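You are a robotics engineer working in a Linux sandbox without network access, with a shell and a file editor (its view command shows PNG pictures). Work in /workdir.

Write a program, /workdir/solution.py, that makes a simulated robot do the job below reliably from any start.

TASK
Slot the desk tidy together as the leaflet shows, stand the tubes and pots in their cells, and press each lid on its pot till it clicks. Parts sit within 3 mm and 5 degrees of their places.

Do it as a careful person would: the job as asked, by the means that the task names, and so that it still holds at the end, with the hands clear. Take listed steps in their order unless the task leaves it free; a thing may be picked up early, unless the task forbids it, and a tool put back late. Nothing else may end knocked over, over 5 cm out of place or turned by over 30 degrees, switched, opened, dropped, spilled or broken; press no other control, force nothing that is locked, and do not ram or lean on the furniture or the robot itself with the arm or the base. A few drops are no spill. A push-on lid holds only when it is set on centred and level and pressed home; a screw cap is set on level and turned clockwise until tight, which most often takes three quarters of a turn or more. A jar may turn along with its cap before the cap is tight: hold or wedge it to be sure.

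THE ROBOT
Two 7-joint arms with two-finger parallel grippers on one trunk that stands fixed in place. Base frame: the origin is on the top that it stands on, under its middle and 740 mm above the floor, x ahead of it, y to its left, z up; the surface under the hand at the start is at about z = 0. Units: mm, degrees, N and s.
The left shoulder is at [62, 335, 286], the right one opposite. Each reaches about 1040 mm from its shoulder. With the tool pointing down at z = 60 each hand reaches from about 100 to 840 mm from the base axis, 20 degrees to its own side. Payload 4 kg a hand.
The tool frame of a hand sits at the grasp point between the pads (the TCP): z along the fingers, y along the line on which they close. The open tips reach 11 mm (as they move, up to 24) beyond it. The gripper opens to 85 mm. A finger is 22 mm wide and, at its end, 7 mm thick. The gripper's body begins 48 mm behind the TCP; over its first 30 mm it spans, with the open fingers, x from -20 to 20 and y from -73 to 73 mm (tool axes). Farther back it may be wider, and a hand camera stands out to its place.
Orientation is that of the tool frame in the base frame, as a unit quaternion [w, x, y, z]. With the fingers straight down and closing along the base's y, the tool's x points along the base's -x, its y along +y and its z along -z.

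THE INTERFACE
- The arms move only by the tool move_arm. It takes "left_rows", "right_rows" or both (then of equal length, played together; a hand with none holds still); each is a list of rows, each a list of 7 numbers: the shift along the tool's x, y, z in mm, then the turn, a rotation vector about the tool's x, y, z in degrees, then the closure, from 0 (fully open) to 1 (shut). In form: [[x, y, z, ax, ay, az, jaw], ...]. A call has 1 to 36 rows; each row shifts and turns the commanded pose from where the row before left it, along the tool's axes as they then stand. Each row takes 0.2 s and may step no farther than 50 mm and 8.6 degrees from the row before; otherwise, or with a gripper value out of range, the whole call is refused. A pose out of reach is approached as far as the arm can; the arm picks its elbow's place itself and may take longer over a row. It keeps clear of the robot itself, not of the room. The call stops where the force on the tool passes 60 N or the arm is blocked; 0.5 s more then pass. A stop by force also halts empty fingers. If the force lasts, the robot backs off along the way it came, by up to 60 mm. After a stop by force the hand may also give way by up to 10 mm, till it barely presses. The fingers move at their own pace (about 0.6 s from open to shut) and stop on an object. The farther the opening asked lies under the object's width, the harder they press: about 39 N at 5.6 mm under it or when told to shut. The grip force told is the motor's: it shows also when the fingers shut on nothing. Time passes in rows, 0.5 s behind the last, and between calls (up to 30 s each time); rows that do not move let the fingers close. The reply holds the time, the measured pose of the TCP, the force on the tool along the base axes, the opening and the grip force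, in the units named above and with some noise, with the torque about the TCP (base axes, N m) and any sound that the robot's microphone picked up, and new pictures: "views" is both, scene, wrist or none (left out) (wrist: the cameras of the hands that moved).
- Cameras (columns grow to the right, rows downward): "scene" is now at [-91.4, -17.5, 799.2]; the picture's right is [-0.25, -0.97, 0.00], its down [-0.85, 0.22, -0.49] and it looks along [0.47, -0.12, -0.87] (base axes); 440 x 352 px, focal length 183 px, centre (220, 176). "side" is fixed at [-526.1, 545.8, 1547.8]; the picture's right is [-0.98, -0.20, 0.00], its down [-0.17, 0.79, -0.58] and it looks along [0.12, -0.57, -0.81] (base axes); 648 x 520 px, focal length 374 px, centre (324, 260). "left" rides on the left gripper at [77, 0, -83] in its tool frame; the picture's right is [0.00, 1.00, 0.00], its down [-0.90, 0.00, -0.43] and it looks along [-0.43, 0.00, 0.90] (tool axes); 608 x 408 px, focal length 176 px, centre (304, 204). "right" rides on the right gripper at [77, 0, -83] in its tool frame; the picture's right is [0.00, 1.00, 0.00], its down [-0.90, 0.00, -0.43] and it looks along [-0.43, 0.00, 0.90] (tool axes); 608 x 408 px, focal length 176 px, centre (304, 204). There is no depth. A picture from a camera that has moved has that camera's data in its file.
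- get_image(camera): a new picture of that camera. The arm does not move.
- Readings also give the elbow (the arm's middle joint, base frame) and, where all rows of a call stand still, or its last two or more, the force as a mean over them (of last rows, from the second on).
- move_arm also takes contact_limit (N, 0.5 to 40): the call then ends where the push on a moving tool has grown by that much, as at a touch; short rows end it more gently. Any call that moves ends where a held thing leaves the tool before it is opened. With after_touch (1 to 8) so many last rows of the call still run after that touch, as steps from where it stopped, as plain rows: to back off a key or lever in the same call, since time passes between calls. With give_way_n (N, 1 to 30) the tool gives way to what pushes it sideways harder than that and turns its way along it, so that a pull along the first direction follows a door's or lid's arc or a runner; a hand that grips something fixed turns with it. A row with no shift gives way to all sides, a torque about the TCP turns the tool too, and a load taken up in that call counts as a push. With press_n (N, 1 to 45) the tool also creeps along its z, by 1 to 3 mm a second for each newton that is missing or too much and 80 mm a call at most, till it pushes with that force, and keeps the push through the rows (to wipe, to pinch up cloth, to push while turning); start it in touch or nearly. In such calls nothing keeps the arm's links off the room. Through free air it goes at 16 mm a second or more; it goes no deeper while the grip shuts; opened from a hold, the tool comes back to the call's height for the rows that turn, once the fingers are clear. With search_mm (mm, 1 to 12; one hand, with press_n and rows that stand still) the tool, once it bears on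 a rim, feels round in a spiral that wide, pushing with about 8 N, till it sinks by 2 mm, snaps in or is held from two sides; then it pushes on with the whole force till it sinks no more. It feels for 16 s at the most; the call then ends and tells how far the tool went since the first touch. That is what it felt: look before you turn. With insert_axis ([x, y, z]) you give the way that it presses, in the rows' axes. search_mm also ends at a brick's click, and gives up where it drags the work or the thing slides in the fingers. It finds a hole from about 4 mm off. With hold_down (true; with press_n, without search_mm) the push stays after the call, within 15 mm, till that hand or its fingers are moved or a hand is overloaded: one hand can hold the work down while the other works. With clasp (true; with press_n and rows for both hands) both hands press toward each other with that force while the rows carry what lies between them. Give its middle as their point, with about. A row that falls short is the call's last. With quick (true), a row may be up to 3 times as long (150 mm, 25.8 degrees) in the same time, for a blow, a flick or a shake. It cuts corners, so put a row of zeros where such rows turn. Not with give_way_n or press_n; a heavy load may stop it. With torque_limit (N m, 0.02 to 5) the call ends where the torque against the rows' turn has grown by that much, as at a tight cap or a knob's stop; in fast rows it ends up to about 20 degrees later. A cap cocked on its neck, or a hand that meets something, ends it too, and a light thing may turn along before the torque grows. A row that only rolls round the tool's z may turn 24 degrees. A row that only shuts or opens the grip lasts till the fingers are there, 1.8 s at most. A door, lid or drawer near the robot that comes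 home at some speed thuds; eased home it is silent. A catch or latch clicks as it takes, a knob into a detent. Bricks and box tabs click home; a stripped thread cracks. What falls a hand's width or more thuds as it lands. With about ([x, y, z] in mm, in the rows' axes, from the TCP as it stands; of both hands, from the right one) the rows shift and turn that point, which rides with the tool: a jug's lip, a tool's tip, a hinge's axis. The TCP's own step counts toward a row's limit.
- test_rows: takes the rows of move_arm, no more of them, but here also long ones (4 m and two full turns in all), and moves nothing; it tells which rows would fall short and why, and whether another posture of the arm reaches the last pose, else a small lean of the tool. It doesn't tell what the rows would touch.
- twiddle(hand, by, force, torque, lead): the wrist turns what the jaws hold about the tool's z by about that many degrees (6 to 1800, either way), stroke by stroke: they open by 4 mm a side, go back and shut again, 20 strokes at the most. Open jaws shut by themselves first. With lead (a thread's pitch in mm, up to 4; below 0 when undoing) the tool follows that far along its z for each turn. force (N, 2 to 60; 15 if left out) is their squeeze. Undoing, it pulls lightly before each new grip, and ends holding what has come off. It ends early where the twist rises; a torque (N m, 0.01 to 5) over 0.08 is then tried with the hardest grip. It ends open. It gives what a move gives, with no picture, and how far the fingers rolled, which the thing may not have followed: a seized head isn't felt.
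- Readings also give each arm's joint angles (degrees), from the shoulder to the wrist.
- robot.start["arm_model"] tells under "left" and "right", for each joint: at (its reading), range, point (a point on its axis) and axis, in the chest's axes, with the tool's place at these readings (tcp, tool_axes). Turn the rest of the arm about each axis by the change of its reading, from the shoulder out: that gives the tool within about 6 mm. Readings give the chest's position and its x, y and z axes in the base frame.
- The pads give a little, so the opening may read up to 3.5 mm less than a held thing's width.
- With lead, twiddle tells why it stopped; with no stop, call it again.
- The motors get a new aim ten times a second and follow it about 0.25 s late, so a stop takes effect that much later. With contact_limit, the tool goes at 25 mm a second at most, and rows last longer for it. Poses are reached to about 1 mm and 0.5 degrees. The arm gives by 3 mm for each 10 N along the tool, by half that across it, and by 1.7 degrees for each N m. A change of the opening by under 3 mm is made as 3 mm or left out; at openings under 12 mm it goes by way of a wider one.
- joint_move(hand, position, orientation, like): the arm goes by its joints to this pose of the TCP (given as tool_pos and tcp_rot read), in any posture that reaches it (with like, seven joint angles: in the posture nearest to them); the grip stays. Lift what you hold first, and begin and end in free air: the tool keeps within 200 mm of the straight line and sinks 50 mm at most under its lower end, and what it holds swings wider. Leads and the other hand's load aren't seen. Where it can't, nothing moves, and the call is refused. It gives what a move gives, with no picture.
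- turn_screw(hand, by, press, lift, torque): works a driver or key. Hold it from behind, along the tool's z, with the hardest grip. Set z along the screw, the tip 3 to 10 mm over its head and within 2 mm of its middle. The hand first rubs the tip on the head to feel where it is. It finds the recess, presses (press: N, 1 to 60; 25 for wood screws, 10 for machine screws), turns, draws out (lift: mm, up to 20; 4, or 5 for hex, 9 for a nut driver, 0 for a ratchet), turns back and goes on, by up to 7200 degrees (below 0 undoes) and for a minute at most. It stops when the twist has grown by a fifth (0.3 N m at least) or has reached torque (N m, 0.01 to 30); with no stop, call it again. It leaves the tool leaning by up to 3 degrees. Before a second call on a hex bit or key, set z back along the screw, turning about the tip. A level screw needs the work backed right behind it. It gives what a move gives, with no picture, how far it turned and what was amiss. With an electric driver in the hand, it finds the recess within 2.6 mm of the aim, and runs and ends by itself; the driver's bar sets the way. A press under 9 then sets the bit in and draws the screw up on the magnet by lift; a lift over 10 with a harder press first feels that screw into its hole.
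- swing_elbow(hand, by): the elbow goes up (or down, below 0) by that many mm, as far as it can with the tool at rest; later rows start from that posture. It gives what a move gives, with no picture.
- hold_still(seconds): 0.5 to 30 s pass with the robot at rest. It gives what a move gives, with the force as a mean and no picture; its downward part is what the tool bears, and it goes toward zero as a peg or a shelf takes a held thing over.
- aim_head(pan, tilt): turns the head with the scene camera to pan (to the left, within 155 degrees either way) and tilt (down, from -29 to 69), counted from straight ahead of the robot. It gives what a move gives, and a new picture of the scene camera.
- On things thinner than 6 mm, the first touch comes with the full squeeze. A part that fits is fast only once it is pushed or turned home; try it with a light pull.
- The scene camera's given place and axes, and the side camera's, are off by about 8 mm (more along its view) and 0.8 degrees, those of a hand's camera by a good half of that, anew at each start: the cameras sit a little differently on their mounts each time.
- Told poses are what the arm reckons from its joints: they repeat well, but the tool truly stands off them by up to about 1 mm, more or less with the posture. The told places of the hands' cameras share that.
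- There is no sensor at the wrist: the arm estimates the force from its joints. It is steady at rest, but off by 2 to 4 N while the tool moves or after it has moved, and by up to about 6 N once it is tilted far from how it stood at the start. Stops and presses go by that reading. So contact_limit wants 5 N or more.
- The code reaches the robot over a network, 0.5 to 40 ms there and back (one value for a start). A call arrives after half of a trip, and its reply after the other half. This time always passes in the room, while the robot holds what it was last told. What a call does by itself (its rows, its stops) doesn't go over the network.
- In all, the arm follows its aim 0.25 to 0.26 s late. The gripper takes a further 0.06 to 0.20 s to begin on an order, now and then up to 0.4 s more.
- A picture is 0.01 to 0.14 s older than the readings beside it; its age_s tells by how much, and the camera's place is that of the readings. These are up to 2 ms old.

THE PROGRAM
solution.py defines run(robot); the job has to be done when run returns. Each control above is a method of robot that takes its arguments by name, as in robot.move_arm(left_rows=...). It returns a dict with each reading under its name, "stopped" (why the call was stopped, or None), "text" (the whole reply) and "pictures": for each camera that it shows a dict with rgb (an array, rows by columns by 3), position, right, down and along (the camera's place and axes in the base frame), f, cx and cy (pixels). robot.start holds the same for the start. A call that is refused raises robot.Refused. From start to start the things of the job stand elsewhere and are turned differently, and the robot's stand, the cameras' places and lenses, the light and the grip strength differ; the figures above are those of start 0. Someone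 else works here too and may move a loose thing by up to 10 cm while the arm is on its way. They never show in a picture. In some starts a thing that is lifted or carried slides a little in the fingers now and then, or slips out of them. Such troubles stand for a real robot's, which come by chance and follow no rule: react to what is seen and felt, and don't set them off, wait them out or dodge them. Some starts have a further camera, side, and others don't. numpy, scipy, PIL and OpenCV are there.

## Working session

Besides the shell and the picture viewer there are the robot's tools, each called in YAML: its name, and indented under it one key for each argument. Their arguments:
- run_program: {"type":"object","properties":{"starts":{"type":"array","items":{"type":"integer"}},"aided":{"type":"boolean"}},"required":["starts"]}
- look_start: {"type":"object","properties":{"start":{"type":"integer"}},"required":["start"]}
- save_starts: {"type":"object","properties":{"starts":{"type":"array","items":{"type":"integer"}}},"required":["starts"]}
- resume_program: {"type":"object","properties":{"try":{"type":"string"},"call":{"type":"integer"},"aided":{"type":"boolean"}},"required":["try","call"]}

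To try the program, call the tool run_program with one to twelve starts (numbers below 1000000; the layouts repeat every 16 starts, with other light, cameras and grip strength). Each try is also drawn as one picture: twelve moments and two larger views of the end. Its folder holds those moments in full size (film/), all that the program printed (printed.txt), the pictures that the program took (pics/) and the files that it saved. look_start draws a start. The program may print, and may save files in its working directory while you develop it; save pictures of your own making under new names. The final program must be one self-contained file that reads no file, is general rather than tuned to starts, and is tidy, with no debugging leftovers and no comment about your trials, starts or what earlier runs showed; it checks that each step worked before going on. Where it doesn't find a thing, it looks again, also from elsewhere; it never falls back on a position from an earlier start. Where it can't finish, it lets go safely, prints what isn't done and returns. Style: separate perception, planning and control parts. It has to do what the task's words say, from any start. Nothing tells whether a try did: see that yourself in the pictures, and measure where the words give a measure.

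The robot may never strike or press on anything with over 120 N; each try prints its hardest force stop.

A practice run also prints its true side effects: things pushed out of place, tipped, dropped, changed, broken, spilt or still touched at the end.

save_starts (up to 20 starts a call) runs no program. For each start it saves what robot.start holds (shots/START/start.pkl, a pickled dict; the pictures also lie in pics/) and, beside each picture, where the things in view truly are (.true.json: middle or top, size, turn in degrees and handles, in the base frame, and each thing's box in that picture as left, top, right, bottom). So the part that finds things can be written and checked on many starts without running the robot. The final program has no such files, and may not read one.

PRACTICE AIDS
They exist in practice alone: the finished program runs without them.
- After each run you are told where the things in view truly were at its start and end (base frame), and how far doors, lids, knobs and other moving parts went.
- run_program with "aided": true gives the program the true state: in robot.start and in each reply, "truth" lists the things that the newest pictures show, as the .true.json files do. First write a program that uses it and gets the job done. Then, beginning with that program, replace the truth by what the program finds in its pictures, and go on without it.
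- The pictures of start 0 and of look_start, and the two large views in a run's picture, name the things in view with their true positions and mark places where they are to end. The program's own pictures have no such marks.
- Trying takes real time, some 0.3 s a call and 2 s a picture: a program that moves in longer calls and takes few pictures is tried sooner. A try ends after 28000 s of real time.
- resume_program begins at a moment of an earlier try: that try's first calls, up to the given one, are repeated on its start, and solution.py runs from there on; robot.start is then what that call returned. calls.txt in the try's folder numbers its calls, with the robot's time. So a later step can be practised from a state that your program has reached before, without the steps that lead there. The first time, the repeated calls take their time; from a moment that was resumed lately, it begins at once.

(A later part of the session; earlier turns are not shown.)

```bash
cd /workdir; dev/lg.sh 018_start20 | sed -n '/PART sloping panel 3/,/PART sloping panel 4/p' | cut -c1-220; cat dev/dv.py
```

```text
203 v29 PART sloping panel 3 left 17 [0 0 46.3] 0 0.0 0.0
213 v30 confirm s0.92 n142 fl25 own s0.82 n14 fl14 err[-0.5 -0.1 0.5] tilt0
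218 v31 confirm s0.75 n187 fl3 own s0.82 n28 fl28 err[1.1 -0.1 0.5] tilt0
219 v31 grip [355.5 194.9 51.8] F[-0.4 0.8 -0.3] op4.1 
222 v32 ! ow 5 (left hand): the held thing left the tool; the commanded pose is now the measured one [] [354.2 195.5 205.9] [24 9 0 117 0 54 -24]
222 v32 DROPPED [354.2 195.5 205.9] F[0.9 1 -2.1] op0.0 ow 5 (left hand): the held thing left the tool; the commanded pose is now the measured one
247 v37 neighbour sloping panel 4 s0.80 n66 fl66 [-2.7 0 0.2] 5 err[1.3 -0.9 0.5] tilt0
247 v37 searched sloping panel 3 0.66 [354 193.2 18.3] 90 err[-0.3 -0.6 -0.7] tilt90
247 v37 PINCH sloping panel 3 left 16 [303.8 214.4 37.6] lean0 w45.9 to45
262 v37 pinching [304.1 214.3 36.1] F[0.8 0.4 0.8] op57.2 off [0.3 -0.1 -1.5]
264 v37 pinched [304.4 214.3 37.8] F[1.6 0.4 3.9] op45.9 off [0.6 -0.1 0.2]
281 v40 offered s0.90 n211 fl24 err[-1.1 -0.9 -0.6] tilt45 own err[0.1 0.6 -2.4] tilt45 44.9 guess err[-0.4 1.9 -0.1] tilt45 6 [0 0 46.3]
290 v40 grip [399.7 -34.2 283] F[-0.4 -0.9 0.3] op4.1 
303 v42 track s0.70 n174 fl25 moved [-0.3 0.5] berr[0.3 -0.2] -0.0 held err[0.1 0.4 -2.1] tilt4
305 v43 track s0.85 n167 fl4 moved [0.3 -0.5] berr[0 -0] 0.2 held err[-0.5 0.9 -1.7] tilt4
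312 v44 seated [0.7 2.1 1.8] 0.1 [172.4 -3 55.1] F[0.5 0.2 0.7] op4.1 held err[-0.1 0.2 -2.1] tilt0
320 v45 track s0.89 n209 fl37 moved [0.5 0.8] berr[0.3 0.9] -0.2 
320 v45 inspect sloping panel 3 s0.94 n16 fl16 [0.4 0] TRUE[-0.1 0.7 0.5] tilt0
320 v45 PART sloping panel 4 right 8 [0 0 46.3] 0 0.0 0.0
import sys,pickle,glob,numpy as np,cv2,types,os
sys.path.insert(0,'/workdir/dev')
src=''.join(open(f).read() for f in sorted(glob.glob('/workdir/dev/src/*.py')))
open('/tmp/sol_mod.py','w').write(src); sys.path.insert(0,'/tmp')
from sol_mod import *
import sol_mod
NOTES={}
sol_mod.note=lambda t,*a: NOTES.__setitem__(t,a)
from vt import save
np.set_printoptions(precision=2,suppress=True,linewidth=200)
def rundir(n):
    if isinstance(n,tuple): return sorted(glob.glob(f'/workdir/runs/{int(n[0]):03d}_start{n[1]}'))[0]
    if isinstance(n,str): return sorted(glob.glob(f'/workdir/runs/*_start{n}'))[-1]
    return sorted(glob.glob(f'/workdir/runs/{int(n):03d}_*'))[0]
def truth(s):
    import json
    return {(t['name'] if t['name']!='sloping panel' else f"sl{i}"):t for i,t in enumerate(json.load(open(f'/workdir/shots/{s%16}/pics/000_scene.true.json'))['things'])}
def views(n,mount=None):
    out=[]
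    with open(rundir(n)+'/views.pkl','rb') as fh:
        while True:
            try: d=pickle.load(fh)
            except EOFError: break
            v=View(dict(rgb=d['rgb'],f=d['f'],cx=304,cy=204),Pose(*d['tool']),d['opening'],Pose(*d['mount']))
            v.tag,v.side,v.time,v.truth=d['tag'],d['side'],d['time'],d['truth']; out.append(v)
    for s in('left','right'):
        vs=[v for v in out if v.side==s]
        for v in vs: v.remount(vs[-1].mount)
    return out
def pic(v,sc=1.5,crop=None,gain=1,pts=(),mask=False,text=None):
    im=v.rgb.copy()
    if gain!=1: im=255*(im/255)**(1/gain)
    if mask: im[v.free==0]=im[v.free==0]*[1,.6,.6]+[40,0,0]
    x0,y0,x1,y1=crop or (0,0,608,408)
    im=np.clip(cv2.resize(im[y0:y1,x0:x1],None,fx=sc,fy=sc,interpolation=cv2.INTER_CUBIC),0,255).astype(np.uint8)
    for P,col in pts:
        P=np.asarray(P,float)
        if not len(P): continue
        q=v.project(P) if P.shape[-1]==3 else P
        for a in q.reshape(-1,2):
            if np.abs(a).max()<3000: cv2.circle(im,(int(((a[0]+.5-x0)*sc-.5)*16),int(((a[1]+.5-y0)*sc-.5)*16)),16,col,-1,cv2.LINE_AA,4)
    if text: cv2.putText(im,str(text),(3,14),0,0.5,(255,255,0),1)
    return im
def flat(v,frame,ur,vr,res=4,gain=1,grid=10):
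    a=np.arange(ur[0],ur[1],1/res);b=np.arange(vr[1],vr[0],-1/res)
    P=frame.apply(np.stack(np.broadcast_arrays(a[None],b[:,None],0.),-1))
    im=np.clip(v.pick(v.rgb,v.project(P),cv2.INTER_CUBIC),0,255)
    im=(255*(im/255.)**(1/gain)).astype(np.uint8)
    if grid:
        for g in range(int(np.ceil(ur[0]/grid))*grid,int(ur[1]),grid):
            c=int((g-ur[0])*res); cv2.putText(im,str(g),(c-10,12),0,0.33,(0,255,255),1)
            for h in range(int(np.ceil(vr[0]/grid))*grid,int(vr[1]),grid):
                r=int((vr[1]-h)*res); cv2.circle(im,(c,r),1,(0,255,255),-1)
        for h in range(int(np.ceil(vr[0]/grid))*grid,int(vr[1]),grid):
            r=int((vr[1]-h)*res); cv2.putText(im,str(h),(2,r+4),0,0.33,(0,255,255),1)
    return im
```

```bash
cd /workdir; cat dev/src/20_view.py dev/src/22_search.py dev/src/25_base.py
```

```text
# ======================================================================================
# Perception: pictures and the fitting of edges
# ======================================================================================

class View:
    """A picture of a hand's camera, with the pose of the tool at which it was taken."""

    def __init__(self, picture, tool, opening, mount):
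        self.rgb = np.asarray(picture["rgb"], np.float32)
        self.shade = np.log(self.rgb.mean(2) + 15.0)
        self.focal = float(picture["f"])
        self.centre = np.array([picture["cx"] - 0.5, picture["cy"] - 0.5])
        self.tool, self.opening = tool, opening
        self.remount(mount)

    def remount(self, mount):
        self.mount = mount
        self.camera = self.tool @ mount
        self.free = self._free_pixels()

    def _free_pixels(self):
        """The pixels that the hand itself does not cover."""
        covered = np.zeros(self.rgb.shape[:2], np.uint8)
        for box in gripper_boxes(self.opening):
            corners = np.array(list(itertools.product(*box.T)))
            corners[:, 2] = np.maximum(corners[:, 2], -90.0)
            pixels = self.project(corners, self.mount)
            cv2.fillConvexPoly(covered, cv2.convexHull(np.round(pixels).astype(np.int32)), 1)
        covered = cv2.dilate(covered, np.ones((7, 7), np.uint8))
        covered[:3], covered[-3:], covered[:, :3], covered[:, -3:] = 1, 1, 1, 1
        return 1 - covered

    def project(self, points, camera=None):
        local = (camera or self.camera).local(points)
        return self.centre + self.focal * local[..., :2] / np.maximum(local[..., 2:], 1.0)

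    def grain(self, points):
        """How long a stretch of a level face one pixel covers at each point."""
        way = points - self.camera.pos
        depth = np.maximum(way @ self.camera.rot[:, 2], 1.0)
        return np.sqrt(depth ** 3 / np.maximum(-way[..., 2], 1.0)) / self.focal

    def pick(self, image, pixels, method=cv2.INTER_LINEAR):
        """The image's values at any array of pixel positions."""
        pixels = np.clip(pixels, -50, 5000).astype(np.float32)
        flat = pixels.reshape(len(pixels), -1, 2)
        values = cv2.remap(image, flat[..., 0], flat[..., 1], method)
        return values.reshape(pixels.shape[:-1] + image.shape[2:])

    def sees(self, points, blockers=(), margin=1.5):
        seen = self.pick(self.free, self.project(points), cv2.INTER_NEAREST) > 0
        for blocker in blockers:
            seen &= ~blocker.hides(self.camera.pos, points, margin)
        return seen

    def colours(self, points, blockers=()):
        """The colours of those of the points that are in sight."""
        if not len(points):
            return np.zeros((0, 3), np.float32)
        return self.pick(self.rgb, self.project(points))[self.sees(points, blockers)]


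@dataclass
class Edges:
    """Points on a thing's edges, in its own frame.

    Across each edge, going the way of `across`, the colour mix `mix` (weights of the logarithms
    of red, green and blue) falls; with ANY_CHANGE the colour just changes."""
    points: np.ndarray
    along: np.ndarray
    across: np.ndarray
    mix: np.ndarray
    label: np.ndarray

    def __add__(self, other):
        return Edges(*(np.concatenate(pair) for pair in zip(vars(self).values(), vars(other).values())))

    def __radd__(self, nothing):
        return self

    def __getitem__(self, chosen):
        return Edges(*(values[chosen] for values in vars(self).values()))

    def __len__(self):
        return len(self.points)


BRIGHTNESS = (0.3, 0.5, 0.2)
REDNESS = (1.0, -1.0, 0.0)
WOODINESS = (1.0, -0.5, 0.0)
GREEN = (0.0, 1.0, 0.0)
BLUE = (0.0, 0.0, 1.0)
ANY_CHANGE = (0.0, 0.0, 0.0)
FLUTES, KNOB, NOTCHES = -1, -2, -3


def line_edge(start, end, across, mix=BRIGHTNESS, label=0, spacing=5.0):
    start, end = np.array(start, float), np.array(end, float)
    count = max(1, round(np.linalg.norm(end - start) / spacing))
    share = (np.arange(count)[:, None] + 0.5) / count
    return Edges(start + share * (end - start), np.tile(unit(end - start), (count, 1)),
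                 np.tile(np.array(across, float), (count, 1)), np.tile(mix, (count, 1)), np.full(count, label))


def circle_edge(radius, z, outward, mix=BRIGHTNESS, label=0, count=48):
    radial = circle(1.0, 0.0, count)
    return Edges(radius * radial + z * UP, np.cross(UP, radial), outward * radial,
                 np.tile(mix, (count, 1)), np.full(count, label))


def silhouette(view, pose, bodies, mix, label=0, spacing=4.0):
    """The outline that a thing made of convex bodies, each given by its corners, shows in the view."""
    eye, solids, outline = pose.local(view.camera.pos), [Solid(corners) for corners in bodies], []
    for corners, solid in zip(bodies, solids):
        ring = corners[cv2.convexHull(view.project(pose.apply(corners)).astype(np.float32), returnPoints=False).ravel()]
        normals = unit(np.cross(np.roll(ring, -1, 0) - ring, ring - eye))
        edges = sum(line_edge(start, end, normal * np.sign(normal @ (start - corners.mean(0))), mix, label, spacing)
                    for start, end, normal in zip(ring, np.roll(ring, -1, 0), normals))
        for other in solids:
            if other is not solid:
                edges = edges[~other.hides(eye, 4 * edges.points - 3 * eye, 1.0)]
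        outline.append(edges)
    return sum(outline)


@dataclass
class Match:
    """Where a picture shows the edge points that it could show."""
    view: View
    edges: Edges
    pixels: np.ndarray
    normals: np.ndarray
    expected: int

    def misfit(self, pose, camera=None):
        """How far each point lies outside its edge in the picture, in pixels."""
        shown = self.view.project(pose.apply(self.edges.points), camera)
        return ((shown - self.pixels) * self.normals).sum(-1)


def match_edges(view, edges, pose, reach, blockers=(), contrast=0.06):
    """Looks, up to `reach` pixels to either side of each edge point, for the steepest fall."""
    edges = edges[view.sees(pose.apply(edges.points), blockers)]
    if not len(edges):
        return Match(view, edges, np.zeros((0, 2)), np.zeros((0, 2)), 0)
    world = pose.apply(edges.points)
    pixels = view.project(world)
    along = unit(view.project(world + 0.1 * edges.along @ pose.rot.T) - pixels)
    normals = np.stack([-along[:, 1], along[:, 0]], -1)
    normals *= np.sign(((view.project(world + 0.1 * edges.across @ pose.rot.T) - pixels) * normals).sum(-1))[:, None]
    offsets = np.arange(-reach - 1.0, reach + 1.01, 0.25)
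    grid = (pixels[:, None, None] + offsets[None, :, None, None] * normals[:, None, None]
            + np.arange(-1.5, 1.6)[None, None, :, None] * along[:, None, None])
    colours = view.pick(view.rgb, grid, cv2.INTER_CUBIC).mean(2)
    steps = (colours[:, :-6] - colours[:, 6:]) / (colours.mean(1, keepdims=True) + 12.0)
    fall = np.where(edges.mix.any(1)[:, None], (steps * edges.mix[:, None]).sum(-1), np.sqrt((steps ** 2).mean(-1)))
    offsets = offsets[3:-3]
    peak = (fall[:, 1:-1] >= fall[:, :-2]) & (fall[:, 1:-1] >= fall[:, 2:])
    nearness = 1.0 - 0.4 * (offsets[1:-1] / reach) ** 2
    best = (fall[:, 1:-1] * peak * nearness).argmax(1) + 1
    index = np.arange(len(best))
    before, at, after = fall[index, best - 1], fall[index, best], fall[index, best + 1]
    found = offsets[best] + 0.125 * np.clip((before - after) / np.minimum(before - 2 * at + after, -1e-9), -2, 2)
    good = peak[index, best - 1] & (at > contrast)
    return Match(view, edges[good], (pixels + found[:, None] * normals)[good], normals[good], len(edges))


def match_flutes(view, panel, placed, pose, reach, blockers=()):
    """Looks to either side of a panel's top edge for the zigzag of its corrugation.

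    `placed` is the panel's pose in the frame of the thing that is fitted."""
    period = FLUTE / math.hypot(1.0, panel.slope)
    middles = np.arange(period - panel.half_length, panel.half_length - period, period)
    edges = Edges(placed.apply(np.c_[np.full_like(middles, panel.zigzag), middles, panel.top(middles)]),
                  *(np.tile(row, (len(middles), 1)) for row in (placed.rot[:, 1], placed.rot[:, 0], BRIGHTNESS)),
                  np.full(len(middles), FLUTES))
    world, along = pose.apply(edges.points), pose.rot @ placed.rot @ [0.0, 1.0, panel.slope]
    lengthwise = view.project(world + period * along) - view.project(world)
    facing = unit(view.camera.pos - world) @ (pose.rot @ placed.rot[:, 2])
    seen = view.sees(world, blockers, -0.5) & (np.linalg.norm(lengthwise, axis=1) > 3.2) & (facing > 0.3)
    edges, world, lengthwise = edges[seen], world[seen], lengthwise[seen]
    if not len(edges):
        return Match(view, edges, np.zeros((0, 2)), np.zeros((0, 2)), 0)
    across = pose.rot @ placed.rot[:, 0]
    offsets, steps = 0.25 * np.arange(-4 * reach - 5, 4 * reach + 6), np.arange(-9.5, 10.0) / 8
    grid = world[:, None, None] + offsets[:, None, None] * across + period * steps[:, None] * along
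    window = np.hanning(len(steps) + 2)[1:-1]
    shades = view.pick(view.shade, view.project(grid), cv2.INTER_CUBIC)
    waves = (shades - (shades @ window / window.sum())[..., None]) @ (window * np.exp(2j * np.pi * steps)) / window.sum()
    left, right = waves[:, :-10], waves[:, 10:]
    strength = np.abs(left - right) - np.abs(left + right)
    best = strength.argmax(1)
    good = (strength.max(1) > 0.015) & (best > 0) & (best < strength.shape[1] - 1)
    pixels = view.project(world + offsets[best + 5, None] * across)
    return Match(view, edges[good], pixels[good], unit(lengthwise[good, ::-1] * [-1, 1]), len(edges))


@dataclass
class Fit:
    pose: Pose
    matches: list

    def share(self, *labels, within=0.9):
        """The share of the edge points in view that lie on an edge of the picture."""
        return self.count(*labels, within=within) / max(1, sum(match.expected for match in self.matches))

    def count(self, *labels, within=0.9):
        return sum(int(((np.abs(match.misfit(self.pose)) < within)
                        & (np.isin(match.edges.label, labels) | (not labels))).sum()) for match in self.matches)


FLAT = (60.0, 60.0, 0.0, 0.0, 0.0, 30.0)


def fit_edges(views, edges, guess, slack=FLAT, reaches=(5, 3, 2), blockers=(), contrast=0.06, panels=()):
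    """Moves a thing from the guess till its edges, and the tops of its panels, lie on those of the pictures.

    `slack` tells how far it is expected to be off, along and about each of its own axes."""
    slack = np.array(slack, float)
    loose = slack > 0
    change, matches = np.zeros(loose.sum()), []

    def moved(values):
        six = np.zeros(6)
        six[loose] = values
        return guess.nudged(six)

    def misfits(values):
        pose = moved(values)
        return np.concatenate([match.misfit(pose) for match in matches] + [0.5 * values / slack[loose]])

    for reach in reaches:
        pose = moved(change)
        matches = [match_edges(view, edges(view, pose) if callable(edges) else edges, pose, reach, blockers, contrast)
                   for view in views if edges is not None]
        matches += [match_flutes(view, panel, placed, pose, reach + 0.5, blockers) for view in views for panel, placed in panels]
        change = least_squares(misfits, change, loss="cauchy", f_scale=reach / 4, max_nfev=25, xtol=1e-4).x
    return Fit(moved(change), matches)


class Area:
    """A grid over a part of the table."""

    def __init__(self, low, high, step=2.0):
        self.step = step
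        self.x, self.y = np.meshgrid(np.arange(low[0], high[0], step), np.arange(low[1], high[1], step))

    def slopes(self, views, z, mix):
        """Which way the colour mix rises at the height z, as a mean over the views that show the place."""
        points = np.stack([self.x, self.y, np.full_like(self.x, z)], -1)
        total, seen = np.zeros((2, *self.x.shape), np.float32), np.zeros(self.x.shape, np.float32)
        for view in views:
            pixels = view.project(points)
            shown = view.pick(view.free, pixels, cv2.INTER_NEAREST) * (view.grain(points) < 5.0)
            if shown.any():
                image = cv2.GaussianBlur(view.pick(np.log(view.rgb + 12.0) @ np.float32(mix), pixels), (0, 0), 0.8)
                slope = np.array(np.gradient(image, self.step)[::-1])
                total += shown * slope / (np.hypot(*slope) + 0.025)
                seen += shown
        return total / np.maximum(seen, min(len(views), 2.0))

    def search(self, views, edges, yaws=(0.0,), count=1, apart=20.0):
        """The places, best first, where a thing's level edges agree with the views: (score, pose) pairs."""
        kinds, kind = np.unique(np.c_[edges.points[:, 2], edges.mix], axis=0, return_inverse=True)
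        slopes = [self.slopes(views, row[0], row[1:]) for row in kinds]
        radius = math.ceil(np.linalg.norm(edges.points[:, :2], axis=1).max() / self.step) + 1
        best, best_yaw = np.full(self.x.shape, -1.0), np.zeros(self.x.shape)
        for yaw in yaws:
            cells = np.round(edges.points @ about_z(yaw).T / self.step).astype(int) + radius
            across, score = edges.across @ about_z(yaw).T, 0.0
            for index, slope in enumerate(slopes):
                chosen = kind.ravel() == index
                for axis in (0, 1):
                    kernel = np.zeros((2 * radius + 1,) * 2, np.float32)
                    np.add.at(kernel, (cells[chosen, 1], cells[chosen, 0]), -across[chosen, axis] / len(edges))
                    score = score + cv2.filter2D(slope[axis], -1, kernel, borderType=cv2.BORDER_CONSTANT)
            best_yaw[score > best] = yaw
            best = np.maximum(best, score)
        found = []
        for _ in range(count):
            at = np.unravel_index(best.argmax(), best.shape)
            found.append((float(best[at]), level(self.x[at], self.y[at], 0.0, best_yaw[at])))
            best[np.hypot(self.x - self.x[at], self.y - self.y[at]) < apart] = -1.0
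        return found


def around(place, radius, step=2.0):
    return Area(place[:2] - radius, place[:2] + radius, step)


TABLE = ((-40.0, -520.0), (700.0, 440.0))


GROOVE_EDGE, SIDE_EDGE, BACK_EDGE, RED_EDGE = range(4)


def base_edges(outline):
    (hu, hv), (gu, gv), z = BASE_HALF, GROOVE_HALF, BASE_TOP
    edges = sum(line_edge([u + s * gu, -gv + 5, z], [u + s * gu, gv - 5, z], [-s, 0, 0], label=GROOVE_EDGE)
                for u in GROOVES for s in (-1, 1))
    edges += sum(line_edge([s * hu, -gv + 4, z], [s * hu, hv - 4, z], [s, 0, 0], outline, SIDE_EDGE) for s in (-1, 1))
    edges += line_edge([-hu + 4, hv, z], [hu - 4, hv, z], [0, 1, 0], outline, BACK_EDGE, 3)
    edges += sum(line_edge([u + 7, -gv, z], [u + PITCH - 7, -gv, z], [0, -1, 0], GREEN, RED_EDGE, 3)
                 for u in GROOVES[:-1])
    return edges + line_edge([-hu + 4, -hv, z], [hu - 4, -hv, z], [0, -1, 0], REDNESS, RED_EDGE, 3)


BASE_EDGES = base_edges(BRIGHTNESS)
SHADED_BASE_EDGES = base_edges(WOODINESS)


def calibrate(views, base):
    """The camera's true mount and the base's pose, from views of the bare base."""
    start = views[0].mount
    places = [fit_edges([view], BASE_EDGES, base, (60, 60, 8, 0, 0, 30), (7, 5, 3, 2)) for view in views]
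    matches = [place.matches[0] for place in places if place.share() > 0.5]
    slack = np.array([5.0, 5.0, 8.0, 1.0, 1.0, 1.0, 50.0, 50.0, 0.1, 30.0, 1.0])

    def unpack(values):
        return start.nudged(values[:6]), base.nudged([*values[6:9], 0.0, 0.0, values[9]])

    def misfits(values):
        mount, pose = unpack(values)
        return np.concatenate([match.misfit(pose, match.view.tool @ mount) + values[10] * (match.edges.mix[:, 1] > 0)
                               for match in matches])

    values = np.zeros(11)
    for scale in (2.0, 0.5, 0.4):
        values = least_squares(lambda v: np.r_[misfits(v), 0.3 * v / slack], values, loss="soft_l1", f_scale=scale).x
        mount, pose = unpack(values)
        for view in views:
            view.remount(mount)
        matches = [match_edges(view, BASE_EDGES, pose, 2) for view in views]
    return mount, Fit(pose, matches)


def front_redness(views, base):
    """How much redder the views show the base's front edge than its back edge."""
    def redness(v):
        points = base.apply([[u, v, BASE_TOP] for u in np.arange(-90.0, 91.0, 6.0)])
        colours = np.concatenate([view.colours(points) for view in views]) + 12.0
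        return np.median(np.log(colours) @ REDNESS) if len(colours) else 0.0

    return redness(-FRONT_STRIPE) - redness(FRONT_STRIPE)


def find_bare_base(view):
    """The base as one view shows it, with a camera that may sit some way off its told place."""
    plain = BASE_EDGES[BASE_EDGES.label == GROOVE_EDGE]
    (_, guess), = Area(*TABLE, 3.0).search([view], BASE_EDGES[BASE_EDGES.label != RED_EDGE], np.arange(0.0, 180.0, 3.0))
    guess = fit_edges([view], plain, guess, (60, 0, 10, 0, 0, 30), (3, 2)).pose
    fits = [fit_edges([view], BASE_EDGES, guess.nudged([0, along, 0, 0, 0, yaw]), (60, 60, 10, 0, 0, 30), (3, 2, 2))
            for yaw in (0.0, 180.0) for along in (-3.5, 3.5)]
    return max(fits, key=lambda fit: front_redness([view], fit.pose) + fit.share())


def tidy_edges(scene):
    """The base's edges that the fitted panels leave open."""
    edges = SHADED_BASE_EDGES
    for panel in set(SLOPING) & set(scene.fitted):
        edges = edges[(edges.label != GROOVE_EDGE) | (np.abs(edges.points[:, 0] - panel.home.pos[0]) > 5.0)]
    return edges


def fit_tidy(views, scene, guess, blockers=(), reaches=(4, 3, 2), grid_only=False):
    """The base's pose near the guess, by its own edges and by the tops of the panels in it."""
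    blockers = [*blockers, *replace(scene, base=guess).solids()]
    panels = [(part, part.home) for part in scene.fitted if isinstance(part, Panel)]
    edges = None if grid_only and len(panels) == len(SLOPING + SLOTTED) else tidy_edges(scene)
    return fit_edges(views, edges, guess, (2, 2, 0, 0, 0, 1), reaches, blockers, panels=panels)


def likeliest_tidy(views, scene, guesses, blockers):
    fits = [fit_tidy(views, scene, guess, blockers) for guess in guesses]
    return max(fits, key=lambda fit: fit.share() * min(1.0, fit.count() / 60))


def follow_tidy(views, scene, blockers=()):
    """The base's pose about where it was; along the grooves, one side of the red stripe may pass for the other."""
    return likeliest_tidy(views, scene, [scene.base @ level(0.0, along, 0.0) for along in (0.0, -7.0, 7.0)], blockers)


def find_tidy(views, scene, blockers=()):
    """The base's pose after it has been moved."""
    yaws = scene.base.yaw + np.arange(-60.0, 61.0, 3.0)
    places = around(scene.base.pos, 140.0, 3.0).search(views, tidy_edges(scene), yaws, count=8, apart=10.0)
    fit = likeliest_tidy(views, scene, [fit_tidy(views, scene, place, blockers, (6, 4)).pose for _, place in places], blockers)
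    return follow_tidy(views, replace(scene, base=fit.pose), blockers)
```

```bash
cd /workdir; cat dev/src/26_parts.py dev/src/27_fallen.py dev/src/28_held.py
```

```text
def tray_edges(rack, z, mix):
    corners = block(rack.half, 0.0)[[0, 2, 6, 4]] + z * UP
    return sum(line_edge(a + 3 * unit(b - a), b - 3 * unit(b - a), unit((a + b) * [1, 1, 0]), mix, spacing=3.0)
               for a, b in zip(corners, np.roll(corners, -1, 0)))


def fit_rack(views, rack, guess, panels):
    """The rack's pose near the guess, by its tray and by the panels that still stand in it."""
    seats = [(panel, rack.seat(panel)) for panel in panels]
    blockers = [Solid((guess @ seat).apply(panel.corners())) for panel, seat in seats]
    return fit_edges(views, tray_edges(rack, RACK_TOP, (0.6, 0.4, 0.0)), guess, FLAT, (4, 2, 2), blockers, panels=seats)


def find_rack(views, close_views, rack, base):
    """The full rack: found by its outline against the mat, turned the right way by its panels' tops."""
    bodies = [block(rack.half, RACK_TOP)] + [rack.seat(panel).apply(panel.corners()) for panel in rack.panels]
    places = Area(*TABLE, 3.0).search(views, tray_edges(rack, 0.7 * RACK_TOP, REDNESS), np.arange(0.0, 180.0, 3.0), 6, 40.0)
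    fits = [fit_edges(views, lambda view, pose: silhouette(view, pose, bodies, REDNESS), spun(place, spin),
                      FLAT, (4, 2, 2), contrast=0.12)
            for _, place in places for spin in (0.0, 180.0) if apart(place, base) > 100.0]
    place = max(fits, key=Fit.share).pose
    return max((fit_rack(views + close_views, rack, spun(place, spin), rack.panels) for spin in (0.0, 180.0)),
               key=lambda fit: fit.count(FLUTES))


def fit_standing_panel(views, panel, guess, blockers=()):
    """Where the top edge of a panel lies, across its board, when it stands or leans in a groove."""
    return max((fit_edges(views, None, guess.nudged([0, 0, 0, 0, lean, 0]), (3, 0, 0, 0, 0, 2), (3, 2), blockers,
                          panels=[(panel, level(0, 0, 0))]) for lean in (0.0, -5.0, 5.0, -10.0, 10.0)), key=Fit.count)


def top_offset(panel, pose, upright):
    """How far to the side of its upright place a panel's top edge is."""
    return abs(upright.local(pose.apply(panel.height * UP))[0])


def tint(part, colours):
    """How well each of the colours agrees with the part's, from 0 to 1."""
    hue, saturation, _ = cv2.cvtColor(np.float32(colours)[None] / 255.0, cv2.COLOR_RGB2HSV)[0].T
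    least = 0.12 if part.colour[1] > 30.0 else 0.33
    return np.exp(-(wrap(hue - part.colour[0]) / part.colour[1]) ** 2) * np.clip((saturation - least) / 0.15, 0.0, 1.0)


def chroma(part):
    """The colour mix in which the part stands out, whatever the light."""
    logs = np.log(cv2.cvtColor(np.float32([[[part.colour[0], 0.65, 1.0]]]), cv2.COLOR_HSV2RGB)[0, 0])
    return tuple(2.0 * (logs - logs.mean()) / np.ptp(logs))


def colour_share(part, views, pose, blockers=()):
    """How much of a cup's wall, or of a lid's disc, shows the part's colour."""
    colours = []
    for view in views:
        if isinstance(part, Lid):
            points = np.r_[circle(13.0, LID_DISC), circle(18.0, LID_DISC)]
        else:
            points = np.concatenate([circle(CUP_RADIUS, z) for z in np.linspace(8.0, part.height - 8.0, 6)])
            facing = (unit(pose.local(view.camera.pos) - points) * points)[:, :2].sum(1) / CUP_RADIUS
            points = points[facing > 0.15]
        colours.append(view.colours(pose.apply(points), blockers))
    colours = np.concatenate(colours)
    return float(tint(part, colours).mean()) if len(colours) > 8 else 0.0


def top_edges(part):
    """The edges of a cup's white rim, or of a lid's disc."""
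    if isinstance(part, Lid):
        return circle_edge(CUP_RADIUS, (PLUG + LID_DISC) / 2, 1.0, chroma(part))
    return circle_edge(CUP_BORE, part.height, -1.0) + circle_edge(CUP_RADIUS, part.height, 1.0, BLUE)


def fit_round(views, part, guess, blockers=(), reaches=(4, 2, 2)):
    """A cup's or a lid's pose near the guess."""
    def lid_edges(view, pose):
        disc = silhouette(view, pose, [cylinder(CUP_RADIUS, PLUG, LID_DISC)], ANY_CHANGE, spacing=3.0)
        return disc + circle_edge(KNOB_RADIUS, part.height, 1.0, BLUE, KNOB, 20)

    edges = lid_edges if isinstance(part, Lid) else top_edges(part)
    return fit_edges(views, edges, guess, (20, 20, 0, 0, 0, 0), reaches, blockers, 0.12)


@dataclass
class Sighting:
    sureness: float
    pose: Pose


def sight_round(views, part, guess, blockers=()):
    """A cup or a lid near the guess, and how sure it is by shape and colour that it is this one."""
    fit = fit_round(views, part, guess, blockers)
    sureness = fit.share(within=1.2) * min(1.0, fit.count(within=1.2) / 16) * colour_share(part, views, fit.pose, blockers)
    if isinstance(part, Lid):
        sureness *= min(1.0, 6.0 * fit.share(KNOB, within=1.2))
    return Sighting(sureness * (0.7 if isinstance(part, Lid) else 1.0), fit.pose)


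def find_round(views, part, area, scene):
    """The likeliest place in the area for a cup or a lid that stands on the table."""
    taken = [pose for other, pose in scene.poses(but=[part]).items() if not isinstance(other, Panel)]
    places = [place for _, place in area.search(views, top_edges(part), count=8)
              if all(apart(place, pose) > 35.0 for pose in taken)]
    sightings = [sight_round(views, part, place, scene.solids(but=[part])) for place in places]
    return max(sightings, key=lambda sighting: sighting.sureness, default=Sighting(0.0, None))


def brownness(rgb):
    """A measure of colour that shadows hardly change: grey board is low in it, wood middling, brown board high."""
    logs = np.log(rgb + 6.0)
    return logs[..., 0] - logs[..., 2] + 0.16 * logs.mean(-1)


def likeness(part, rgb, wood):
    """How far each pixel's colour speaks for the part, from -1 to 1, where bare wood shows the colour `wood`."""
    if isinstance(part, Panel):
        browner = brownness(rgb) - brownness(wood)
        greener = np.log((rgb[..., 1] + 6.0) / (rgb[..., 0] + 6.0) * wood[0] / wood[1])
        votes = np.min([browner - part.shade[0], part.shade[1] - browner, 0.3 - greener], 0) / 0.06
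    else:
        votes = 4.0 * tint(part, rgb.reshape(-1, 3)).reshape(rgb.shape[:2]) - 1.0
    return np.clip(votes, -1.0, 1.0) * np.clip(rgb.max(-1) / 60.0, 0.0, 1.0) ** 2


class Witness:
    """What a view shows beyond the known things: colours, at half its size, and edges."""

    def __init__(self, view, scene):
        self.view, self.votes = view, None
        rows, columns = np.mgrid[0:view.rgb.shape[0]:2, 0:view.rgb.shape[1]:2] + 0.5
        rays = view.camera.apply(np.dstack([(np.dstack([columns, rows]) - view.centre) / view.focal, np.ones_like(rows)]))
        trays, parts, leaflets = (np.min([solid.entry(view.camera.pos, rays) for solid in solids], 0).clip(max=2000.0)
                                  for solids in (map(Solid, scene.trays()), scene.solids(), [Solid(scene.leaflets())]))
        self.depth = np.float32(np.minimum(trays, parts))
        self.rgb = cv2.resize(view.rgb, rows.shape[::-1], interpolation=cv2.INTER_AREA)
        self.wood = self.rgb[(view.free[::2, ::2] > 0) & (trays < parts)]
        self.explained = cv2.dilate(np.uint8(np.minimum(parts, leaflets) < trays), np.ones((3, 3))) > 0
        logs = cv2.GaussianBlur(np.log(view.rgb + 15.0), (0, 0), 0.8)
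        slopes = (np.gradient(logs, axis=1) + 1j * np.gradient(logs, axis=0)) ** 2
        known = np.kron(cv2.morphologyEx(self.depth, cv2.MORPH_GRADIENT, np.ones((3, 3))) > 14.0, np.ones((2, 2)))
        slopes = slopes.mean(-1) / (np.abs(slopes).mean(-1) + 0.035 ** 2) * view.free * (1.0 - 0.6 * known)
        self.edges = cv2.GaussianBlur(np.float32(np.dstack([slopes.real, slopes.imag])), (0, 0), 0.8)

    def ask_for(self, part, wood):
        votes = np.minimum(likeness(part, self.rgb, wood), np.where(self.explained, 0.2, 1.0))
        self.votes = np.float32(votes * self.view.free[::2, ::2])

    def _sight(self, points):
        view = self.view
        pixels = view.project(points)
        depth = view.pick(self.depth, pixels / 2 - 0.25, cv2.INTER_NEAREST)
        return pixels, (points - view.camera.pos) @ view.camera.rot[:, 2] < depth + 4.0

    def colour(self, points):
        """How far the colour at rows of points speaks for the part asked for; 0 where they are hidden."""
        pixels, in_sight = self._sight(points)
        return self.view.pick(self.votes, pixels / 2 - 0.25) * in_sight

    def lines(self, points, ahead):
        """How well the picture's edges run from rows of points toward those ahead, from -1 to 1."""
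        pixels, in_sight = self._sight(points)
        run, edges = (self.view.project(ahead) - pixels) @ [1, 1j], self.view.pick(self.edges, pixels) @ [1, -1j]
        return -(edges * run ** 2).real / (np.abs(run) ** 2 + 1e-3) * in_sight


def panel_lines(panel, x=0.0, spacing=4.0):
    """The border and the sides of the notches in a plane of a panel."""
    border = panel.border() + [x, 0.0, 0.0]
    return (sum(line_edge(a, b, unit((a + b) / 2 - border.mean(0)), ANY_CHANGE, 0, spacing)
                for a, b in zip(border, np.roll(border, -1, 0)))
            + sum(line_edge([x, y + side * NOTCH / 2, low + 1.0], [x, y + side * NOTCH / 2, high - 1.0], [0, side, 0],
                            ANY_CHANGE, NOTCHES, spacing) for y, low, high in panel.notches for side in (-1, 1)))


class Search:
    """A search for a part that may lie any way up.  Many poses are tried at once, each as its middle and its axes."""

    def __init__(self, views, part, scene):
        self.part = part
        self.witnesses = [Witness(view, scene) for view in views]
        wood = np.concatenate([witness.wood for witness in self.witnesses])
        for witness in self.witnesses:
            witness.ask_for(part, np.median(wood, 0) if len(wood) else np.array([200.0, 175.0, 145.0]))
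        self.tops = np.concatenate([pose.apply(other.outline()[::4]) for other, pose in scene.poses().items()])
        self.supports = KDTree(self.tops)
        self.random = np.random.default_rng(0)

    def _placed(self, points, middles, axes):
        return (points - self.part.middle) @ axes.transpose(0, 2, 1) + middles[:, None]

    def _cuts(self, middles, axes):
        """How many points on the tops of known things lie above the panel."""
        panel, tops = self.part, self.tops[np.linalg.norm(self.tops - middles.mean(0), axis=1) < 260.0]
        local = (tops - middles[:, None]) @ axes + panel.middle
        drop = local[..., 0] / np.where(np.abs(axes[:, 2:, 0]) < 0.05, 0.05, axes[:, 2:, 0])
        y, z = local[..., 1] - drop * axes[:, 2:, 1], local[..., 2] - drop * axes[:, 2:, 2]
        return ((drop > 6.0) & (np.abs(y) < panel.half_length - 4.0) & (z > 4.0) & (z < panel.top(y) - 4.0)).sum(1)

    def _afloat(self, middles, lowest):
        """How unlikely it is that the part rests as high as it does, for want of a known thing near it."""
        gaps = self.supports.query(middles)[0] - np.linalg.norm(self.part.corners() - self.part.middle, axis=1).max()
        return 0.03 * np.minimum(lowest - BASE_TOP - 10.0, gaps + 20.0).clip(0.0)

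    def _panel_scores(self, middles, axes, sharp):
        panel, lines, border = self.part, panel_lines(self.part, spacing=12.0), self.part.border(6.0)
        halo = np.linspace(border, np.roll(border, -1, 0), 4, endpoint=False).reshape(-1, 3)
        inside, outside, starts, ends = (self._placed(points, middles, axes) for points in
                                         (panel.filling(), halo, lines.points, lines.points + lines.along))
        scores = []
        for witness in self.witnesses:
            facing = (unit(witness.view.camera.pos - middles) * axes[:, :, 0]).sum(1)
            score = np.abs(facing) ** 0.5 * (witness.colour(inside).mean(1) - witness.colour(outside).clip(0.0).mean(1))
            to_face = (np.sign(facing)[:, None] * BOARD / 2 * axes[:, :, 0])[:, None]
            scores.append(score + 1.5 * witness.lines(starts + to_face, ends + to_face).mean(1) if sharp else score)
        return np.mean(scores, 0) - 0.1 * self._cuts(middles, axes).clip(max=5)

    def scores(self, middles, axes, sharp=True):
        """How well the views bear the poses out: by colour, and with `sharp` by edges too."""
        lowest = self._placed(self.part.corners(), middles, axes)[..., 2].min(1)
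        unlikely = -0.1 * lowest.clip(max=0.0) + self._afloat(middles, lowest)
        if isinstance(self.part, Panel):
            return self._panel_scores(middles, axes, sharp) - unlikely
        inside = self._placed(self.part.filling(), middles, axes)
        return np.mean([witness.colour(inside).mean(1) for witness in self.witnesses], 0) - unlikely

    def _scatter(self, place, reach, number):
        """Random poses round a place, most of them such as things come to rest in."""
        def often(usual, unusual):
            return np.where(self.random.random(number) < 0.6, usual, unusual)

        uniform = partial(self.random.uniform, size=number)
        angles = np.c_[often(self.random.choice([-90, 0, 90], number) + uniform(-12, 12), uniform(-180, 180)),
                       often(uniform(-3, 3), self.random.normal(0, 18, number)), uniform(0, 360)]
        axes = Rotation.from_euler("yxz", angles, degrees=True).as_matrix()
        lowest = self._placed(self.part.corners(), np.zeros((number, 3)), axes)[..., 2].min(1)
        return place * [1, 1, 0] + np.c_[uniform(-reach, reach), uniform(-reach, reach),
                                         often(uniform(0, BASE_TOP), uniform(0, 90)) - lowest], axes

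    def guesses(self, place, reach, count=8):
        """The likeliest poses round a place: the best of many, improved by ever smaller random steps."""
        batches = [self._scatter(place, reach, 10000) for _ in range(6)]
        scores = np.concatenate([self.scores(*batch, sharp=False) for batch in batches])
        middles, axes = (np.concatenate(values) for values in zip(*batches))
        for keep, step in zip((1000, 600, 400, 300, 200, 150, 100, 60, 60, 60), np.geomspace(12.0, 1.5, 10)):
            brood = 6000 // keep
            parents = np.repeat(np.argsort(-scores)[:keep], brood)
            steps = step * self.random.normal(size=(len(parents), 6)) * self.random.random((len(parents), 1))
            steps[::brood] = 0.0
            middles, axes = middles[parents] + steps[:, :3], axes[parents] @ turn(steps[:, 3:] * [1, 2, 1])
            scores = self.scores(middles, axes, sharp=step < 7.0)
            best = scores.reshape(keep, brood).argmax(1) + brood * np.arange(keep)
            middles, axes, scores = middles[best], axes[best], scores[best]
        poses = []
        for index in np.argsort(-scores):
            pose = Pose(middles[index] - axes[index] @ self.part.middle, axes[index])
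            if all(np.linalg.norm(pose.pos - other.pos) > 5.0 for other in poses):
                poses.append(pose)
        return poses[:count]


def edges_any_way(part, view, pose):
    """The edges that a part shows plainly in the view."""
    eye = pose.local(view.camera.pos)
    if isinstance(part, Panel):
        lines = panel_lines(part, math.copysign(BOARD / 2, eye[0]))
        sight = unit(eye - lines.points)
        return lines[np.where(lines.label == NOTCHES, np.abs(sight[:, 0]) > 0.35, (sight * lines.across).sum(1) < 0.15)]
    if isinstance(part, Cup):
        bodies, top = [cylinder(CUP_RADIUS, 0.0, part.height)], circle_edge(CUP_BORE, part.height, -1.0)
    else:
        bodies = [cylinder(CUP_RADIUS, PLUG, LID_DISC), cylinder(CUP_BORE, 0.0, PLUG),
                  cylinder(KNOB_RADIUS, LID_DISC, part.height, 12)]
        top = circle_edge(KNOB_RADIUS, part.height, 1.0, BLUE, KNOB, 20)
    return silhouette(view, pose, bodies, ANY_CHANGE) + top[unit(eye - top.points)[:, 2] > 0.2]


def fit_any_way(views, part, guess, blockers=(), reaches=(5, 3, 2, 1.5), slack=(6, 6, 6, 8, 8, 8)):
    """A part's pose near the guess, whichever way up it is."""
    panels = [(part, level(0.0, 0.0, 0.0))] if isinstance(part, Panel) else []
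    return fit_edges(views, partial(edges_any_way, part), guess, [*slack[:5], slack[5] * len(panels)], reaches, blockers,
                     panels=panels)


def find_any_way(views, part, scene, place, reach):
    """The likeliest pose for a part that has fallen round a place.  A panel is likelier to lie flat or stand in a groove."""
    search, blockers = Search(views, part, scene), [*scene.solids(), *map(Solid, scene.trays(BASE_TOP - 3.0))]

    def judged(fit, favour=1.0):
        score, = search.scores(fit.pose.apply([part.middle]), fit.pose.rot[None])
        sureness = favour * fit.share() ** 2 * np.clip(score, 0.0, 1.0) ** 0.5
        note('judged', part, fit, score, favour)
        return sureness * fit.count() ** 0.7, Sighting(sureness, fit.pose)

    turned_over = Pose(2.0 * part.filling().mean(0) * UP, turn([0.0, 180.0, 0.0]))
    verdicts = [judged(fit_any_way(views, part, pose, blockers))
                for guess in search.guesses(place, reach) for pose in (guess, guess @ turned_over)]
    if isinstance(part, Panel):
        best = max(verdicts, key=first)[1].pose
        verdicts += [judged(fit_any_way(views, part, part.laid_flat(best, z), blockers, slack=(0.3, 6, 6, 8, 0, 0)), 1.1)
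                     for z in (BOARD / 2, BASE_TOP + BOARD / 2)]
        verdicts += [judged(fit_any_way(views, part, groove, blockers, (2, 1.5), (1, 0.3, 0, 0, 3, 0)), 1.4)
                     for groove in (scene.seat(part), scene.base @ part.home)]
    return max(verdicts, key=first)[1]


def fit_held_out(views, panel, guess, blockers):
    """The pose of a panel that is held by its edges, where it may have slid along or swung."""
    fits = [fit_any_way(views, panel, guess.nudged([0, along, 0, 0, 0, swing]), blockers, (4, 2, 1.5))
            for along in (0.0, -7.0, 7.0, -14.0, 14.0) for swing in (0.0, -8.0, 8.0)]
    return max(fits, key=Fit.count)


def flute_pattern(view, panel, held, along):
    """The zigzag on a held panel's top edge at these places along it, free of light and shade."""
    points = np.stack(np.broadcast_arrays(panel.zigzag + np.array([-1.3, 0.0, 1.3]), along[:, None], panel.top(along)[:, None]), -1)
    pixels = view.project(held.apply(points), view.mount)
    left, middle, right = view.pick(view.shade, pixels, cv2.INTER_CUBIC).T
    pattern = np.array([left - right, 0.5 * (left + middle + right) / 3])
    pattern -= gaussian_filter1d(pattern, 12.0)
    return pattern / np.sqrt(gaussian_filter1d((pattern ** 2).sum(0), 16.0) + 0.03 ** 2)


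def panel_slip(panel, held, before, now):
    """The panel's pose in the tool's frame, from how its top edge has moved since the view `before`.

    A slip is a shift along the panel, a shift up it and a turn about the pads."""
    along = np.arange(-panel.half_length - 25.0, panel.half_length + 25.0, 0.25)
    chosen = np.flatnonzero(np.abs(along) < panel.half_length + 1.0)[::3]
    old, edge = flute_pattern(before, panel, held, along)[:, chosen], along[chosen] + 1j * panel.top(along[chosen])
    coarse = np.array(list(itertools.product(np.arange(-12, 12.1, 0.75), np.arange(-2, 2.1), np.arange(-12, 12.1))))
    fine = np.array(list(itertools.product(np.linspace(-1, 1, 9), repeat=3)))

    def likeliest(sunk, *grids):
        lowered = held @ level(0.0, 0.0, -sunk)
        new, pads = flute_pattern(now, panel, lowered, along), lowered.local([0.0, 0.0, 10.0])
        eye, pivot, slip = lowered.local(now.mount.pos) @ [0, 1, 1j], pads @ [0, 1, 1j], np.zeros(3)
        for grid in grids:
            slips = slip + grid
            ray = (edge - pivot) * np.exp(1j * np.radians(slips[:, 2:])) + pivot + slips[:, :1] + 1j * slips[:, 1:2] - eye
            seen_at = eye.real + ray.real * (panel.top(eye.real) - eye.imag) / (ray.imag - panel.slope * ray.real)
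            scores = (sum(np.interp(seen_at, along, b) @ a for a, b in zip(old, new)) / len(chosen)
                      - np.linalg.norm((slips - [0.0, sunk, 0.0]) * [0.012, 0.003, 0.012], axis=1))
            slip = slips[scores.argmax()]
        return scores.max(), lowered @ Pose(pads + [0.0, *slip[:2]], turn([slip[2], 0.0, 0.0])) @ level(*-pads)

    score, pose = max((likeliest(sunk, coarse, fine) for sunk in np.arange(-4.0, 29.0, 4.0)), key=first)
    return pose if score > likeliest(0.0, np.zeros((1, 3)))[0] + 0.03 else held


@dataclass
class Hold:
    """A part in a hand: the fingers' opening, the tool's pose in the part's frame as taken and as it now is,
    and for a panel held by its top the view at the grip."""
    part: Part
    opening: float
    taken: Pose
    grasp: Pose
    reference: View = None

    def update(self, view):
        if self.reference:
            self.grasp = panel_slip(self.part, self.taken.inverse(), self.reference, view).inverse()

    def pose(self, tool):
        return tool @ self.grasp.inverse()

    def solid(self, tool):
        return Solid(self.pose(tool).apply(self.part.corners()))
```

```bash
cd /workdir; cat > dev/a.py <<'E'
from dv import *
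V=views((18,52))
def truebase(v):
    b=[t for t in v.truth if t['name']=='grooved base'][0]; return level(*b['centre'][:2],0,b['yaw'])
ims=[]
for k in (117,95):
    v=V[k]; sc=Scene(base=truebase(v)); sc.fitted={p:p.home for p in PARTS[:13 if k==117 else 10]}
    for al in (0,-7,7):
        f=fit_tidy([v],sc,sc.base@level(0,al,0))
        print(k,al,sc.base.local(f.pose.pos),f.share(),f.count(),[ (f.count(l)) for l in (0,1,2,3,-1)],[m.expected for m in f.matches])
        if al<=0:
            pts=[(f.pose.apply(m.edges.points)[np.abs(m.misfit(f.pose))<.9],(0,255,0)) for m in f.matches if len(m.edges)]
            ims.append(pic(v,2.2,(140,40,470,330),1.5,pts,text=f'{k} {al}'))
save('/workdir/pics/m.png',ims,2)
E
python3 dev/a.py
```

```text
117 0 [0.12 0.55 0.  ] 0.6090909090909091 134 [0, 2, 0, 73, 59] [112, 14, 17, 15, 9, 5, 24, 24]
117 -7 [-0.1  -8.09  0.  ] 0.6210045662100456 136 [0, 0, 0, 83, 53] [113, 14, 17, 14, 9, 4, 24, 24]
117 7 [3.72 9.62 0.  ] 0.33175355450236965 70 [0, 0, 0, 49, 21] [107, 9, 16, 17, 14, 4, 22, 22]
95 0 [-0.16 -1.57  0.  ] 0.4266666666666667 64 [0, 2, 0, 0, 62] [54, 11, 12, 9, 9, 24, 7, 24]
95 -7 [-1.17 -1.57  0.  ] 0.3140495867768595 38 [0, 5, 0, 0, 33] [73, 0, 0, 0, 0, 23, 2, 23]
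95 7 [-0.08  4.97  0.  ] 0.19078947368421054 29 [0, 2, 2, 0, 25] [52, 12, 12, 9, 10, 24, 9, 24]
```

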